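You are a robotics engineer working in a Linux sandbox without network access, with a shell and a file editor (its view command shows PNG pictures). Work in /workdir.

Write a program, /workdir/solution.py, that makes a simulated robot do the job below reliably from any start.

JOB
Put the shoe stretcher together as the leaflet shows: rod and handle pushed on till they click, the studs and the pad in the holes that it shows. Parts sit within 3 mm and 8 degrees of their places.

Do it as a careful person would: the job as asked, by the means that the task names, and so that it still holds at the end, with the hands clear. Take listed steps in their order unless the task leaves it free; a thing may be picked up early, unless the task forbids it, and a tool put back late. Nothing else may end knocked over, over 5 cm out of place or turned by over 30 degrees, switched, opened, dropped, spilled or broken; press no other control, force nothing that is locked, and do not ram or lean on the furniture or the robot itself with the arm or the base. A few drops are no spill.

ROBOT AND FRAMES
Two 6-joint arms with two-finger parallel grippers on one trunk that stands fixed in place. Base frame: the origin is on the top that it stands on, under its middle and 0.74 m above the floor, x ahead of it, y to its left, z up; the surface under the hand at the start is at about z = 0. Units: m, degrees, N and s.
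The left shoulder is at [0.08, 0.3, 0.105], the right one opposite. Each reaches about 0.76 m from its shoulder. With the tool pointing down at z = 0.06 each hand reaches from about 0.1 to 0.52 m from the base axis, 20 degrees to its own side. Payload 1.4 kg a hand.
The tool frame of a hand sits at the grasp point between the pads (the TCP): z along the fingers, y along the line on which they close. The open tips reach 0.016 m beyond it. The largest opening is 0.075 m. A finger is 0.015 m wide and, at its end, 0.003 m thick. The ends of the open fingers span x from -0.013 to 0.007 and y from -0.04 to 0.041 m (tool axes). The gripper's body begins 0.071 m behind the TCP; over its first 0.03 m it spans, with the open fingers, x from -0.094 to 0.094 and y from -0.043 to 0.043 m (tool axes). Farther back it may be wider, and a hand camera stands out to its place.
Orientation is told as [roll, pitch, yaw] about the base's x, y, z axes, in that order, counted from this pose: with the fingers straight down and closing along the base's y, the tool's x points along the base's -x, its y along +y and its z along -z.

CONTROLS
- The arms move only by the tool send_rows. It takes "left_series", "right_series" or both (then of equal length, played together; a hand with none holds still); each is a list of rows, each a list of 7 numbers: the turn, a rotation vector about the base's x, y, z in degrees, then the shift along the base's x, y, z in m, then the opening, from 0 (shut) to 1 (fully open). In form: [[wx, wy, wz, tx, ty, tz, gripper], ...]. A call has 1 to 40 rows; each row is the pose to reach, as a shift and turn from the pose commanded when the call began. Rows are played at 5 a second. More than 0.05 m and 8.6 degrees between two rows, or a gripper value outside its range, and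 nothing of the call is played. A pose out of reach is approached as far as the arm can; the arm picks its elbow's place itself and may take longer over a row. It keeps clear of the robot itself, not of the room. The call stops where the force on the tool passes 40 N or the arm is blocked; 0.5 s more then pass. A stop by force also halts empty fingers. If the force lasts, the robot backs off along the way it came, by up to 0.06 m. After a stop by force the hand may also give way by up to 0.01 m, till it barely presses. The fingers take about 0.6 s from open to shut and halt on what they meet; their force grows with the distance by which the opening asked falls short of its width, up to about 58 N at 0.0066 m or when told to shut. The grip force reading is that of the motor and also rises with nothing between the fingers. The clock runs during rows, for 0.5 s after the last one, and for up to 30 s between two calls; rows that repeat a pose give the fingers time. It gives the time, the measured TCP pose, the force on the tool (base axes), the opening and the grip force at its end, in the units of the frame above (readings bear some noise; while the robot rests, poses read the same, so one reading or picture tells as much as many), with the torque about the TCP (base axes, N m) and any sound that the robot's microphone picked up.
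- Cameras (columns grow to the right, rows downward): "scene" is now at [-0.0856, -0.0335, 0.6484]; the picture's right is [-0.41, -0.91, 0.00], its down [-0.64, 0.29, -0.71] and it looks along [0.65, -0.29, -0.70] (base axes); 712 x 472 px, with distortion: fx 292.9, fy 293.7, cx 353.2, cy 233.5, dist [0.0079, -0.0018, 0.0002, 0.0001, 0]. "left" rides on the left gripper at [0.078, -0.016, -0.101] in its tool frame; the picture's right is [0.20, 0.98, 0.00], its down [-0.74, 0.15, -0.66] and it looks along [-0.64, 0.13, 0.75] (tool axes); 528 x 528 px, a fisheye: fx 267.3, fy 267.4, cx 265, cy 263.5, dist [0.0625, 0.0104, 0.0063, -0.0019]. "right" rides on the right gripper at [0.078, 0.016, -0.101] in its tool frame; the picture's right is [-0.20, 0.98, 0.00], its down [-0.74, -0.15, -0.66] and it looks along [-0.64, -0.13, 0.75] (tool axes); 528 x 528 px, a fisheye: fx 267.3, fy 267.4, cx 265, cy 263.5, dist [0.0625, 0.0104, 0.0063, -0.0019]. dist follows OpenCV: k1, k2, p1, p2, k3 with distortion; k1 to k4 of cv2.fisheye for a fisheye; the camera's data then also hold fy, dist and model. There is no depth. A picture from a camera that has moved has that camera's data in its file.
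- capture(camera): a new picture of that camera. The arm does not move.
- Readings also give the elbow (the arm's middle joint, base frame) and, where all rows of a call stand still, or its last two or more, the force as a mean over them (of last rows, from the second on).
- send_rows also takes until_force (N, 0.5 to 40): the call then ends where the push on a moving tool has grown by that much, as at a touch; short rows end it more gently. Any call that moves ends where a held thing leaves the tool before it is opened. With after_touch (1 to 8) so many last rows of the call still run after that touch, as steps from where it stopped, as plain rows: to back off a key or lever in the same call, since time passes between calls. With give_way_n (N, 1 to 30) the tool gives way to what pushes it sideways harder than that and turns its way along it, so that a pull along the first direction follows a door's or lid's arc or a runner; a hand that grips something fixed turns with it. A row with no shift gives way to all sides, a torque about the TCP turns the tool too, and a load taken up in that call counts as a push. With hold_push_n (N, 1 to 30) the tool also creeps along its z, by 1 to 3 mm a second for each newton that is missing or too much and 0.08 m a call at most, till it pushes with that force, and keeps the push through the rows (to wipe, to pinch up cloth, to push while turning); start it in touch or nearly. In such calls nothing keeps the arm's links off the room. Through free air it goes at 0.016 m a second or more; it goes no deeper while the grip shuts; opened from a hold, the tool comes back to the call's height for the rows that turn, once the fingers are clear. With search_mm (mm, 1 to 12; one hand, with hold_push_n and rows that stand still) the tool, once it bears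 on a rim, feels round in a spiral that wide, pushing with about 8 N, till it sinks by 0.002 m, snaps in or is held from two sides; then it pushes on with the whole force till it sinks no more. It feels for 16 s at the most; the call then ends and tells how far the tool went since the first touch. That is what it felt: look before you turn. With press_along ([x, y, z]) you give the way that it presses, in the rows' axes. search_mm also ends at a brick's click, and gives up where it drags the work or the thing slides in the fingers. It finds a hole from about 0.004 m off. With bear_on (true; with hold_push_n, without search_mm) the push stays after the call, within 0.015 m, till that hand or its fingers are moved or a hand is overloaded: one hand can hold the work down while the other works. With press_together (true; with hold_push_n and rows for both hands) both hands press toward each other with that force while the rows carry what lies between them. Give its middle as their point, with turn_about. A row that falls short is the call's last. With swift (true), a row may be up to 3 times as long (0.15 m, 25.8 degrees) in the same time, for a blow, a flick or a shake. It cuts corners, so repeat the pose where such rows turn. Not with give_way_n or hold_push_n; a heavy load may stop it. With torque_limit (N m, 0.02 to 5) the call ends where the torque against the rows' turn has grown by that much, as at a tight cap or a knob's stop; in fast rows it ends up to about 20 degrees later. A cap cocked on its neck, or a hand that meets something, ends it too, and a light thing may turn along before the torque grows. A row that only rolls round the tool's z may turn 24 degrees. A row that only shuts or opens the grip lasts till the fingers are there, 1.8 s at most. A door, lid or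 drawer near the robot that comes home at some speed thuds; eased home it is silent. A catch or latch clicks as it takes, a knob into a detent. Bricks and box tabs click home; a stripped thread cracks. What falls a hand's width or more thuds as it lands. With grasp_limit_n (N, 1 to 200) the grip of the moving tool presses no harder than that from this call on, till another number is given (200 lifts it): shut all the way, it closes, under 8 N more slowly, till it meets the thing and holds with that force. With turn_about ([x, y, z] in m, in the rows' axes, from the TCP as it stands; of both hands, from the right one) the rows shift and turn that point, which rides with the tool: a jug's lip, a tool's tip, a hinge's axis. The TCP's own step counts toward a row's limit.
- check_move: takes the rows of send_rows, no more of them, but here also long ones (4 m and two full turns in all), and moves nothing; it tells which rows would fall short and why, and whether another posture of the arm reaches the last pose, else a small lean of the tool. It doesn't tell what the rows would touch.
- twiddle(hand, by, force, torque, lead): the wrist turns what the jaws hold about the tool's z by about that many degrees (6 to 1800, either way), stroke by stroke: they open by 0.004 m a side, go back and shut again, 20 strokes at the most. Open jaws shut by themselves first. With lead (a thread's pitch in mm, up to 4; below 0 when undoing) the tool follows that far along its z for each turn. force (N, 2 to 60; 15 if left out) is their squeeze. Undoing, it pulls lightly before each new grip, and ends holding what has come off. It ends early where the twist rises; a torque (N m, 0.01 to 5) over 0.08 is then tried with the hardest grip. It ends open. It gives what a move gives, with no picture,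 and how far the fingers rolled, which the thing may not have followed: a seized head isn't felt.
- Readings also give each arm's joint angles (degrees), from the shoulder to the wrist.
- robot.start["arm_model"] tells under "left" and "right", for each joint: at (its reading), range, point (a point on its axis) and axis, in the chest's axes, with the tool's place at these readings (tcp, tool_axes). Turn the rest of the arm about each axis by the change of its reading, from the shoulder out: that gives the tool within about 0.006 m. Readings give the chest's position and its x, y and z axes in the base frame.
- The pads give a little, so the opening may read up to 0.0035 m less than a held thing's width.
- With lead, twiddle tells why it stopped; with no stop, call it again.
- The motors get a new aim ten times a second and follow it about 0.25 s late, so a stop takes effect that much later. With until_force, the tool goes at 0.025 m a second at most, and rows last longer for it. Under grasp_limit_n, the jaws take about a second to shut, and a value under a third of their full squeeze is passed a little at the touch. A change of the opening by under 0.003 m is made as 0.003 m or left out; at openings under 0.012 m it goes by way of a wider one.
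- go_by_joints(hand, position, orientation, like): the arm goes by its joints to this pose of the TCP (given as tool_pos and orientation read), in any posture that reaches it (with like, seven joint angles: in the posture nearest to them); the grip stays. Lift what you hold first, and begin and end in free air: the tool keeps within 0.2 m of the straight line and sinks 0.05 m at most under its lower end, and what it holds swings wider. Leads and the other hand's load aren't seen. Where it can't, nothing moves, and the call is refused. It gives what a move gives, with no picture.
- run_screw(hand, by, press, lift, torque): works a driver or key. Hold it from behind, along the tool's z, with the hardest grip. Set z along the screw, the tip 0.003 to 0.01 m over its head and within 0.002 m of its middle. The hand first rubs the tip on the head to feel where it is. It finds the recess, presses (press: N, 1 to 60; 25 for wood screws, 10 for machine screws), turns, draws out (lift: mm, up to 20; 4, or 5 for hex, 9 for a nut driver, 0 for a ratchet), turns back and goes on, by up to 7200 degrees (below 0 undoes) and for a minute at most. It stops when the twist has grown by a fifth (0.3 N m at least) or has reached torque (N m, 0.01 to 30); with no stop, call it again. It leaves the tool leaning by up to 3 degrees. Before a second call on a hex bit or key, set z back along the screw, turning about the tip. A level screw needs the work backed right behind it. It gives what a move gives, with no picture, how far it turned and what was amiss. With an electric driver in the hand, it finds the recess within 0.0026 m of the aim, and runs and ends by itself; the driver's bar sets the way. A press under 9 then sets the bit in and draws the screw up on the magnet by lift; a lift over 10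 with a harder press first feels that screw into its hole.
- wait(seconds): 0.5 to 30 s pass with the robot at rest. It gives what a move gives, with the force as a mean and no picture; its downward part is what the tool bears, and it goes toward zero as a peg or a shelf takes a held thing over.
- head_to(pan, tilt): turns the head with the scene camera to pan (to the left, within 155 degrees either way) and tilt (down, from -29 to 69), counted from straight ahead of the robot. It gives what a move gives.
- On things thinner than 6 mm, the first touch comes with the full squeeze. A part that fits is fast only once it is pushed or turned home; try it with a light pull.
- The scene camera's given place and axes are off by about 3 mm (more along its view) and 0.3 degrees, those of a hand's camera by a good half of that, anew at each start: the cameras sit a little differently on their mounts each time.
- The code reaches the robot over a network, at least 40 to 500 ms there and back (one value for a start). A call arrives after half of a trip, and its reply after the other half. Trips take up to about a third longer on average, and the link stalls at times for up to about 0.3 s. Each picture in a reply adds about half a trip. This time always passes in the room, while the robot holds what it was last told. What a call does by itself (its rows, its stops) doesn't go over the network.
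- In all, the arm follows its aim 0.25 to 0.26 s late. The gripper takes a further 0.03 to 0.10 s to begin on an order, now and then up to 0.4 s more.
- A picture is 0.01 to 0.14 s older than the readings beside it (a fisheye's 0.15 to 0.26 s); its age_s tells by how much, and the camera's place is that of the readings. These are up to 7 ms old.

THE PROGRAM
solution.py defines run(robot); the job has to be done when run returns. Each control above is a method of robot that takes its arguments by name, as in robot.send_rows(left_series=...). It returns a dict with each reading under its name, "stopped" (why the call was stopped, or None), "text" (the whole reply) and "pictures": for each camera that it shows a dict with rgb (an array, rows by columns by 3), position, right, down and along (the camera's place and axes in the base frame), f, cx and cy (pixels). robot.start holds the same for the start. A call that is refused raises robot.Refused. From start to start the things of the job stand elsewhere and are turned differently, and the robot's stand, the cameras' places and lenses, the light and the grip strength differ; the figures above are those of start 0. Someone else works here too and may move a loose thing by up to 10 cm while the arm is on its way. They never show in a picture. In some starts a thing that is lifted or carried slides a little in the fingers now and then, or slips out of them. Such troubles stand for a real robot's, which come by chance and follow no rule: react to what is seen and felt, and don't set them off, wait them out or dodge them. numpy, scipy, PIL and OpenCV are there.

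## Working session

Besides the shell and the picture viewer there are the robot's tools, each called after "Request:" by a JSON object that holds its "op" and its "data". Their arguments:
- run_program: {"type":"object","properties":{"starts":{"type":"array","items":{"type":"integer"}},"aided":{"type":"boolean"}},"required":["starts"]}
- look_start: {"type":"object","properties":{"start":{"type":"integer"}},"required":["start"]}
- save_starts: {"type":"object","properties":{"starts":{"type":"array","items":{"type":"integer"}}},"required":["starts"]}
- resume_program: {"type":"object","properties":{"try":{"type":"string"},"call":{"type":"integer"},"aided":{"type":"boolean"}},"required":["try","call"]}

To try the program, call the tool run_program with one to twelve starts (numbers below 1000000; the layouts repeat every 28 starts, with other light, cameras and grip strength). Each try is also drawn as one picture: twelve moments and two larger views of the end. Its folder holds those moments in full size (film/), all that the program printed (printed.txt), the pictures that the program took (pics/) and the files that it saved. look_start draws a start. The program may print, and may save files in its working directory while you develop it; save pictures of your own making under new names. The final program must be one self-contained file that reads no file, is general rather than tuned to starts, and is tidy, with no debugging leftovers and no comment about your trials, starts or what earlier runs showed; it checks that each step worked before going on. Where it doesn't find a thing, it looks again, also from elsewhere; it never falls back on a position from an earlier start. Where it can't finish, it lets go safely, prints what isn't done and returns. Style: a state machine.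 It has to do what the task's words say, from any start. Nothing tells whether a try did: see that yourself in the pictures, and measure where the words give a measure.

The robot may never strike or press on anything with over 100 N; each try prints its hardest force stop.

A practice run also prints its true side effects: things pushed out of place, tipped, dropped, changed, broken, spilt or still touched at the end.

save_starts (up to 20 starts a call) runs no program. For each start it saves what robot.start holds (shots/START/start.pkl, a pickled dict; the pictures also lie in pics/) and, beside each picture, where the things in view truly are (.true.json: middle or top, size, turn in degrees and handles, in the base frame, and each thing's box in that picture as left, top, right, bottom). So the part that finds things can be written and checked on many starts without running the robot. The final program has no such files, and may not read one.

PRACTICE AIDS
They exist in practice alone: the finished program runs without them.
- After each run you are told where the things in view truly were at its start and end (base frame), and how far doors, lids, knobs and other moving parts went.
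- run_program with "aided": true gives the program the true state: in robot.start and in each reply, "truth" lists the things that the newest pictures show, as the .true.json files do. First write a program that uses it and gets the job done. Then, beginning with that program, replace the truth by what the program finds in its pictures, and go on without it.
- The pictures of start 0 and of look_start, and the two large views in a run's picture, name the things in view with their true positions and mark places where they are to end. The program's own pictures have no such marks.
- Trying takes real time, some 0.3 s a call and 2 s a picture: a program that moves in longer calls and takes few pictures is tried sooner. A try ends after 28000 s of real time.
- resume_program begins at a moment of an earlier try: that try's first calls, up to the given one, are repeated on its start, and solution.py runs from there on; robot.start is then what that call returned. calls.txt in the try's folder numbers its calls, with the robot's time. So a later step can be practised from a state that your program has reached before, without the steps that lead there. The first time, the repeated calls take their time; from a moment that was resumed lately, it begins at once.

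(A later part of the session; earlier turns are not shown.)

```bash
cd /workdir; cat dev/hooks.py dev/build.py dev/m.py dev/G.json dev/F.json
```

```text
# ---- dev hooks
import pickle, time, os, sys, traceback
np.set_printoptions(suppress=True, linewidth=200, precision=1)
DEV = dict(n=0, calls=0, truth=[], save=True, t0=time.time(), stop=None)
TRUE_NAME = dict(toe='toe block', heel='heel block', rod='stretcher rod', spacer='spacer', handle='handle', pad='instep pad', stud1='stud', stud2='stud', stud3='stud', rack='rack')
CENTRE = dict(toe=(-.076, 0, -.002), heel=(.0273, 0, -.001), rod=(.0715, 0, 0), spacer=(.02, 0, 0), handle=(.0165, 0, 0), pad=(-.0005, 0, 0), stud1=(-.001, 0, 0), stud2=(-.001, 0, 0), stud3=(-.001, 0, 0), rack=(0, 0, .012))
def true_thing(w, name):
    c = carry(w.pose(name), CENTRE[name])
    t = [x for x in DEV['truth'] if TRUE_NAME[name] in x['name']]
    return c, (min(t, key=lambda x: np.linalg.norm(np.array(x['centre']) - c)) if t else None)
def truth_err(w, name):
    if not w.is_known(name): return ''
    c, t = true_thing(w, name)
    if t is None: return ''
    return 'err%s' % ((c - t['centre']) @ w.pose('toe')[:3, :3] * 1e3)
def overlay(w, pic, k=2):
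    im = cv2.resize(np.ascontiguousarray(pic.raw[..., ::-1].astype(np.uint8)), None, fx=k, fy=k, interpolation=cv2.INTER_CUBIC)
    cam = w.camera_pose(pic)
    for o in w.outlines(pic, [b.name for b in w.known()] + ['left', 'right']):
        off, sure = w.measure(pic, o, np.zeros((len(o.points), len(w.cov))), 2.5)
        for p, a, s in zip(pic.pixels(carry(inverse(cam), o.points)), off, sure):
            cv2.circle(im, tuple(int(round(v * k + (k - 1) / 2)) for v in p), 1 if k > 1 else 0, (0, 255, 0) if s > 0 and abs(a) < 1 else (0, 255, 255) if s > 0 else (255, 128, 0) if s < 0 else (0, 0, 255), -1)
    return im[::-1, ::-1] if pic.fisheye else im
class Spy:
    def __init__(s, robot):
        s.r = robot; s.start = robot.start; s.Refused = robot.Refused
        DEV['truth'] = robot.start.get('truth', [])
    def __getattr__(s, name):
        def f(**k):
            DEV['calls'] += 1
            r = getattr(s.r, name)(**k)
            if r.get('truth'): DEV['truth'] = r['truth']
            if name != 'capture':
                DEV['reply'] = r
                odd = [l for l in r['text'].splitlines() if not l.startswith(('clock', 'left_', 'right_', 'chest', 'head', 'truth', 'left joints allow', 'right joints allow'))]
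                if odd: print('   [%d] %s !! %s' % (DEV['calls'], name, ' | '.join(odd)[:300]))
            else: DEV['last_capture'] = r
            return r
        return f
def dump_look(eyes, before, tag=''):
    w = eyes.world; job = DEV['job']
    DEV['n'] += 1
    extra = ''
    if job.name and w.is_known(job.name):
        name = job.name
        extra = '| %s %s toe %s' % (name, truth_err(w, name), truth_err(w, 'toe'))
        if job.leg is not None and np.linalg.norm(job.off_seat(name)[1:]) < .04:
            rel = inverse(job.seat_pose(name)) @ w.pose(name)
            extra += ' off%s tilt%s toe@%s %.1f' % (rel[:3, 3] / MM, rel[1:3, 0] / DEG, w.relative('toe', 'board')[:2, 3] / MM, heading(w.relative('toe', 'board')[:3, 0]) / DEG)
        elif job.leg is not None and w.root(name) is None:
            extra += ' miss%s' % (carry(inverse(w.pose(name) @ job.leg.grip.tool), w.pose(job.leg.side)[:3, 3]) / MM)
    print('  %s%d [%d] %s' % (tag, DEV['n'], DEV['calls'], eyes.picture.camera[0]), ' '.join('%s %.2f/%d' % (n, v.share, v.telling) for n, v in eyes.matches.items() if v.telling > 9 and (v.share < .8 or n == job.name)), 'LOST%s' % sorted(eyes.lost) if eyes.lost else '', extra)
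    if DEV['save']:
        cv2.imwrite('o%03d.jpg' % DEV['n'], overlay(w, eyes.picture), [1, 85])
        pickle.dump(dict(before=before, after=w.snapshot(), joints=dict(w.joints), mount=w.mount, camera=eyes.picture.camera, reply=DEV['last_capture'], lost=set(eyes.lost), name=job.name), open('p%03d.pkl' % DEV['n'], 'wb'))
def state_before(w):
    return pickle.dumps((w.snapshot(), dict(w.joints), dict(w.opening), dict(w.colours)))
_look = Eyes.look
def look(self, camera, *a, **k):
    before = state_before(self.world)
    r = _look(self, camera, *a, **k)
    dump_look(self, before, 'look ' if r else 'BADlook ')
    return r
Eyes.look = look
_search = Eyes.search
def search(self, name):
    before = state_before(self.world)
    r = _search(self, name)
    dump_look(self, before, 'search %s %s %s ' % (name, r, truth_err(self.world, name)))
    return r
Eyes.search = search
_follow = Eyes.follow
def follow(self, name, prior, *a):
    old = self.world.bodies[name].local
    r = _follow(self, name, prior, *a)
    if r is not prior: print('   followed', name, step_between(old, self.world.bodies[name].local) / ([DEG] * 3 + [MM] * 3))
    return r
Eyes.follow = follow
_exert = Rig.exert
def exert(self, leans):
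    w = self.world; t0 = {s: w.pose(s) for s in leans}
    _exert(self, leans)
    R = DEV['job'].seat_pose(DEV['job'].name)[:3, :3]
    print('   exert', *[x for s in leans for x in (s[0], '%.0fdeg' % (np.abs(leans[s]).max() / DEG), (w.pose(s)[:3, 3] - t0[s][:3, 3]) @ R / MM, 'F', np.array(DEV['reply'][s + '_ft_force']) @ R)])
Rig.exert = exert
_first = Planner.first_leg
def first_leg(self):
    leg = _first(self); w = self.world
    print('   plan cost %.1f' % self.cost)
    for tb, pl, h in self.entries or []:
        side, g = self.holds[h]; rel = inverse(w.pose('board')) @ tb.poses[pl]; tool = tb.poses[pl] @ g.tool
        print('     ', side, 'c %.1f g %.1f' % (tb.costs[pl, h], g.cost), g.point / MM, 'tilt %.0f' % (math.acos(-tool[2, 2]) / DEG), 'q', np.round(w.joints_for(side, tool) / DEG).astype(int), 'at', rel[:2, 3] / MM, 'yaw %.0f' % (heading(rel[:3, 0]) / DEG))
    return leg
Planner.first_leg = first_leg
_step = Job.step
def step(self, state):
    DEV['job'] = self
    checkpoint(self, state)
    print('%s %s [call %d, %.0f s, clock %.0f]' % (state.name, self.name, DEV['calls'], time.time() - DEV['t0'], DEV.get('reply', {}).get('clock', 0)), flush=True)
    if DEV['stop'] and DEV['stop'](self, state): return State.DONE
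    n = sum(self.setbacks.values())
    r = _step(self, state)
    if sum(self.setbacks.values()) > n: print('  TROUBLE', self.problem)
    if state is State.TAKE and self.leg: print('   closed %.1f for %.1f' % (self.rig.width[self.leg.side] / MM, self.leg.grip.width / MM))
    return r
Job.step = step
def checkpoint(job, st):
    w = job.world
    own = {k: v for k, v in job.__dict__.items() if k not in ('rig', 'world', 'eyes', 'leg')}
    leg = job.leg and dict(job.leg.__dict__, grip=job.leg.grip.__dict__)
    state = dict(snap=w.snapshot(), world={k: v for k, v in w.__dict__.items() if k not in ('bodies', 'errors', 'cov')}, rig={k: v for k, v in job.rig.__dict__.items() if k not in ('robot', 'world')},
                 job=own, leg=leg, lost=job.eyes.lost, calls=DEV['calls'], n=DEV['n'], state=st.name)
    pickle.dump(state, open('ck%03d_%s.pkl' % (DEV['calls'], st.name), 'wb'))
def restored(robot, path):
    state = pickle.load(open(path, 'rb'))
    first = pickle.load(open('/workdir/shots/0/start.pkl', 'rb'))
    spy = Spy(robot); spy.start = first
    job = Job(spy); w = job.world
    w.restore(state['snap']); w.__dict__.update(state['world'])
    job.rig.__dict__.update(state['rig']); job.__dict__.update(state['job']); job.eyes.lost = state['lost']
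    if state['leg']:
        job.leg = Leg.__new__(Leg); job.leg.__dict__.update(state['leg'])
        job.leg.grip = Grip.__new__(Grip); job.leg.grip.__dict__.update(state['leg']['grip'])
    DEV.update(calls=state['calls'], n=state['n'], job=job)
    return job, State[state['state']]
def run(robot):
    if os.path.exists('/workdir/dev/RESUME') and robot.start.get('clock', 1) > 0:
        job, state = restored(robot, open('/workdir/dev/RESUME').read().strip())
    else:
        job, state = Job(Spy(robot)), State.SURVEY
    while state is not State.DONE:
        state = job.step(state)
import sys,glob
ORDER=['a_geometry','b_shapes','b2_parts','b3_parts','c_vision','c2_search','d_motion','e_plan','e2_eyes','f_job']
text=''.join(open('/workdir/src/%s.py'%f).read() for f in ORDER)
for extra in sys.argv[1:]:
    text+='\n\n'+open('/workdir/dev/'+extra+'.py').read()
open('/workdir/solution.py','w').write(text)
compile(text,'solution.py','exec')
print(len(text.splitlines()),'lines')
import sys,glob,cv2,numpy as np
sys.path.insert(0,'/workdir/dev')
from common import mont,lab
run=glob.glob('/workdir/runs/%03d_*'%int(sys.argv[1]))[0]
ids=[int(a) for a in sys.argv[2:]]
n=1 if len(ids)==1 else 2 if len(ids)<=4 else 3 if len(ids)<=9 else 4
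size={1:1056,2:800,3:560,4:420}[n]
ims=[]
for i in ids:
    im=cv2.imread(run+'/o%03d.jpg'%i);k=size/im.shape[1]
    ims.append(lab(cv2.resize(im,None,fx=k,fy=k,interpolation=cv2.INTER_AREA),i))
mont(ims,n,'/workdir/v/a.png')
{"toe_x": [-151.99, -149.0, -142.0, -130.0, -112.0, -90.0, -66.0, -35.0, -2.0], "toe_w": [2.85, 12.18, 20.11, 28.07, 35.0, 38.61, 38.68, 32.22, 25.6], "toe_h": [10.44, 15.96, 20.96, 25.23, 28.35, 31.14, 34.5, 40.91, 44.15], "toe_n": [3.76, 3.97], "hx": [-117.05, -92.06, -67.07, -40.06], "hy": [16.97], "hz": [2.23, 5.64, 9.41, 14.98], "hr": [2.55], "bush": [8.5, -2.0, 0.0], "axis": [24.0], "heel_x": [0.7, 2.0, 30.0, 38.0, 44.0, 49.0, 52.0, 53.8], "heel_w": [24.87, 25.66, 26.15, 25.17, 22.81, 19.13, 14.36, 7.32], "heel_z": [46.0, 43.0, 3.23, 1.0, 3.35], "heel_ring": [9.07, 0.0, 0.5, 53.9, 54.3], "rod": [143, 4, 20.55, 26.5, 7.78], "band": [3.8, 4.0, 1.8], "spacer": [39.5, 11.8], "handle": [32.6, 8.86, 25.75, 5.71, 26.29], "hbore": [4.2], "sbore": [4.5], "stud": [7.96, 6.08, 6.94, 9.11, 2.93, 10.74], "pad": [13.72, 7.29, 10.83, 10.17, 5.0, 11.8], "rack": [7.31, 285.01, 59.98], "mat": [292.02, 156.76]}{"f": [6.23, -5.69, 2.75, 15.35, 6.3, -31.69, 8.02, -0.02, 0.79]}
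```

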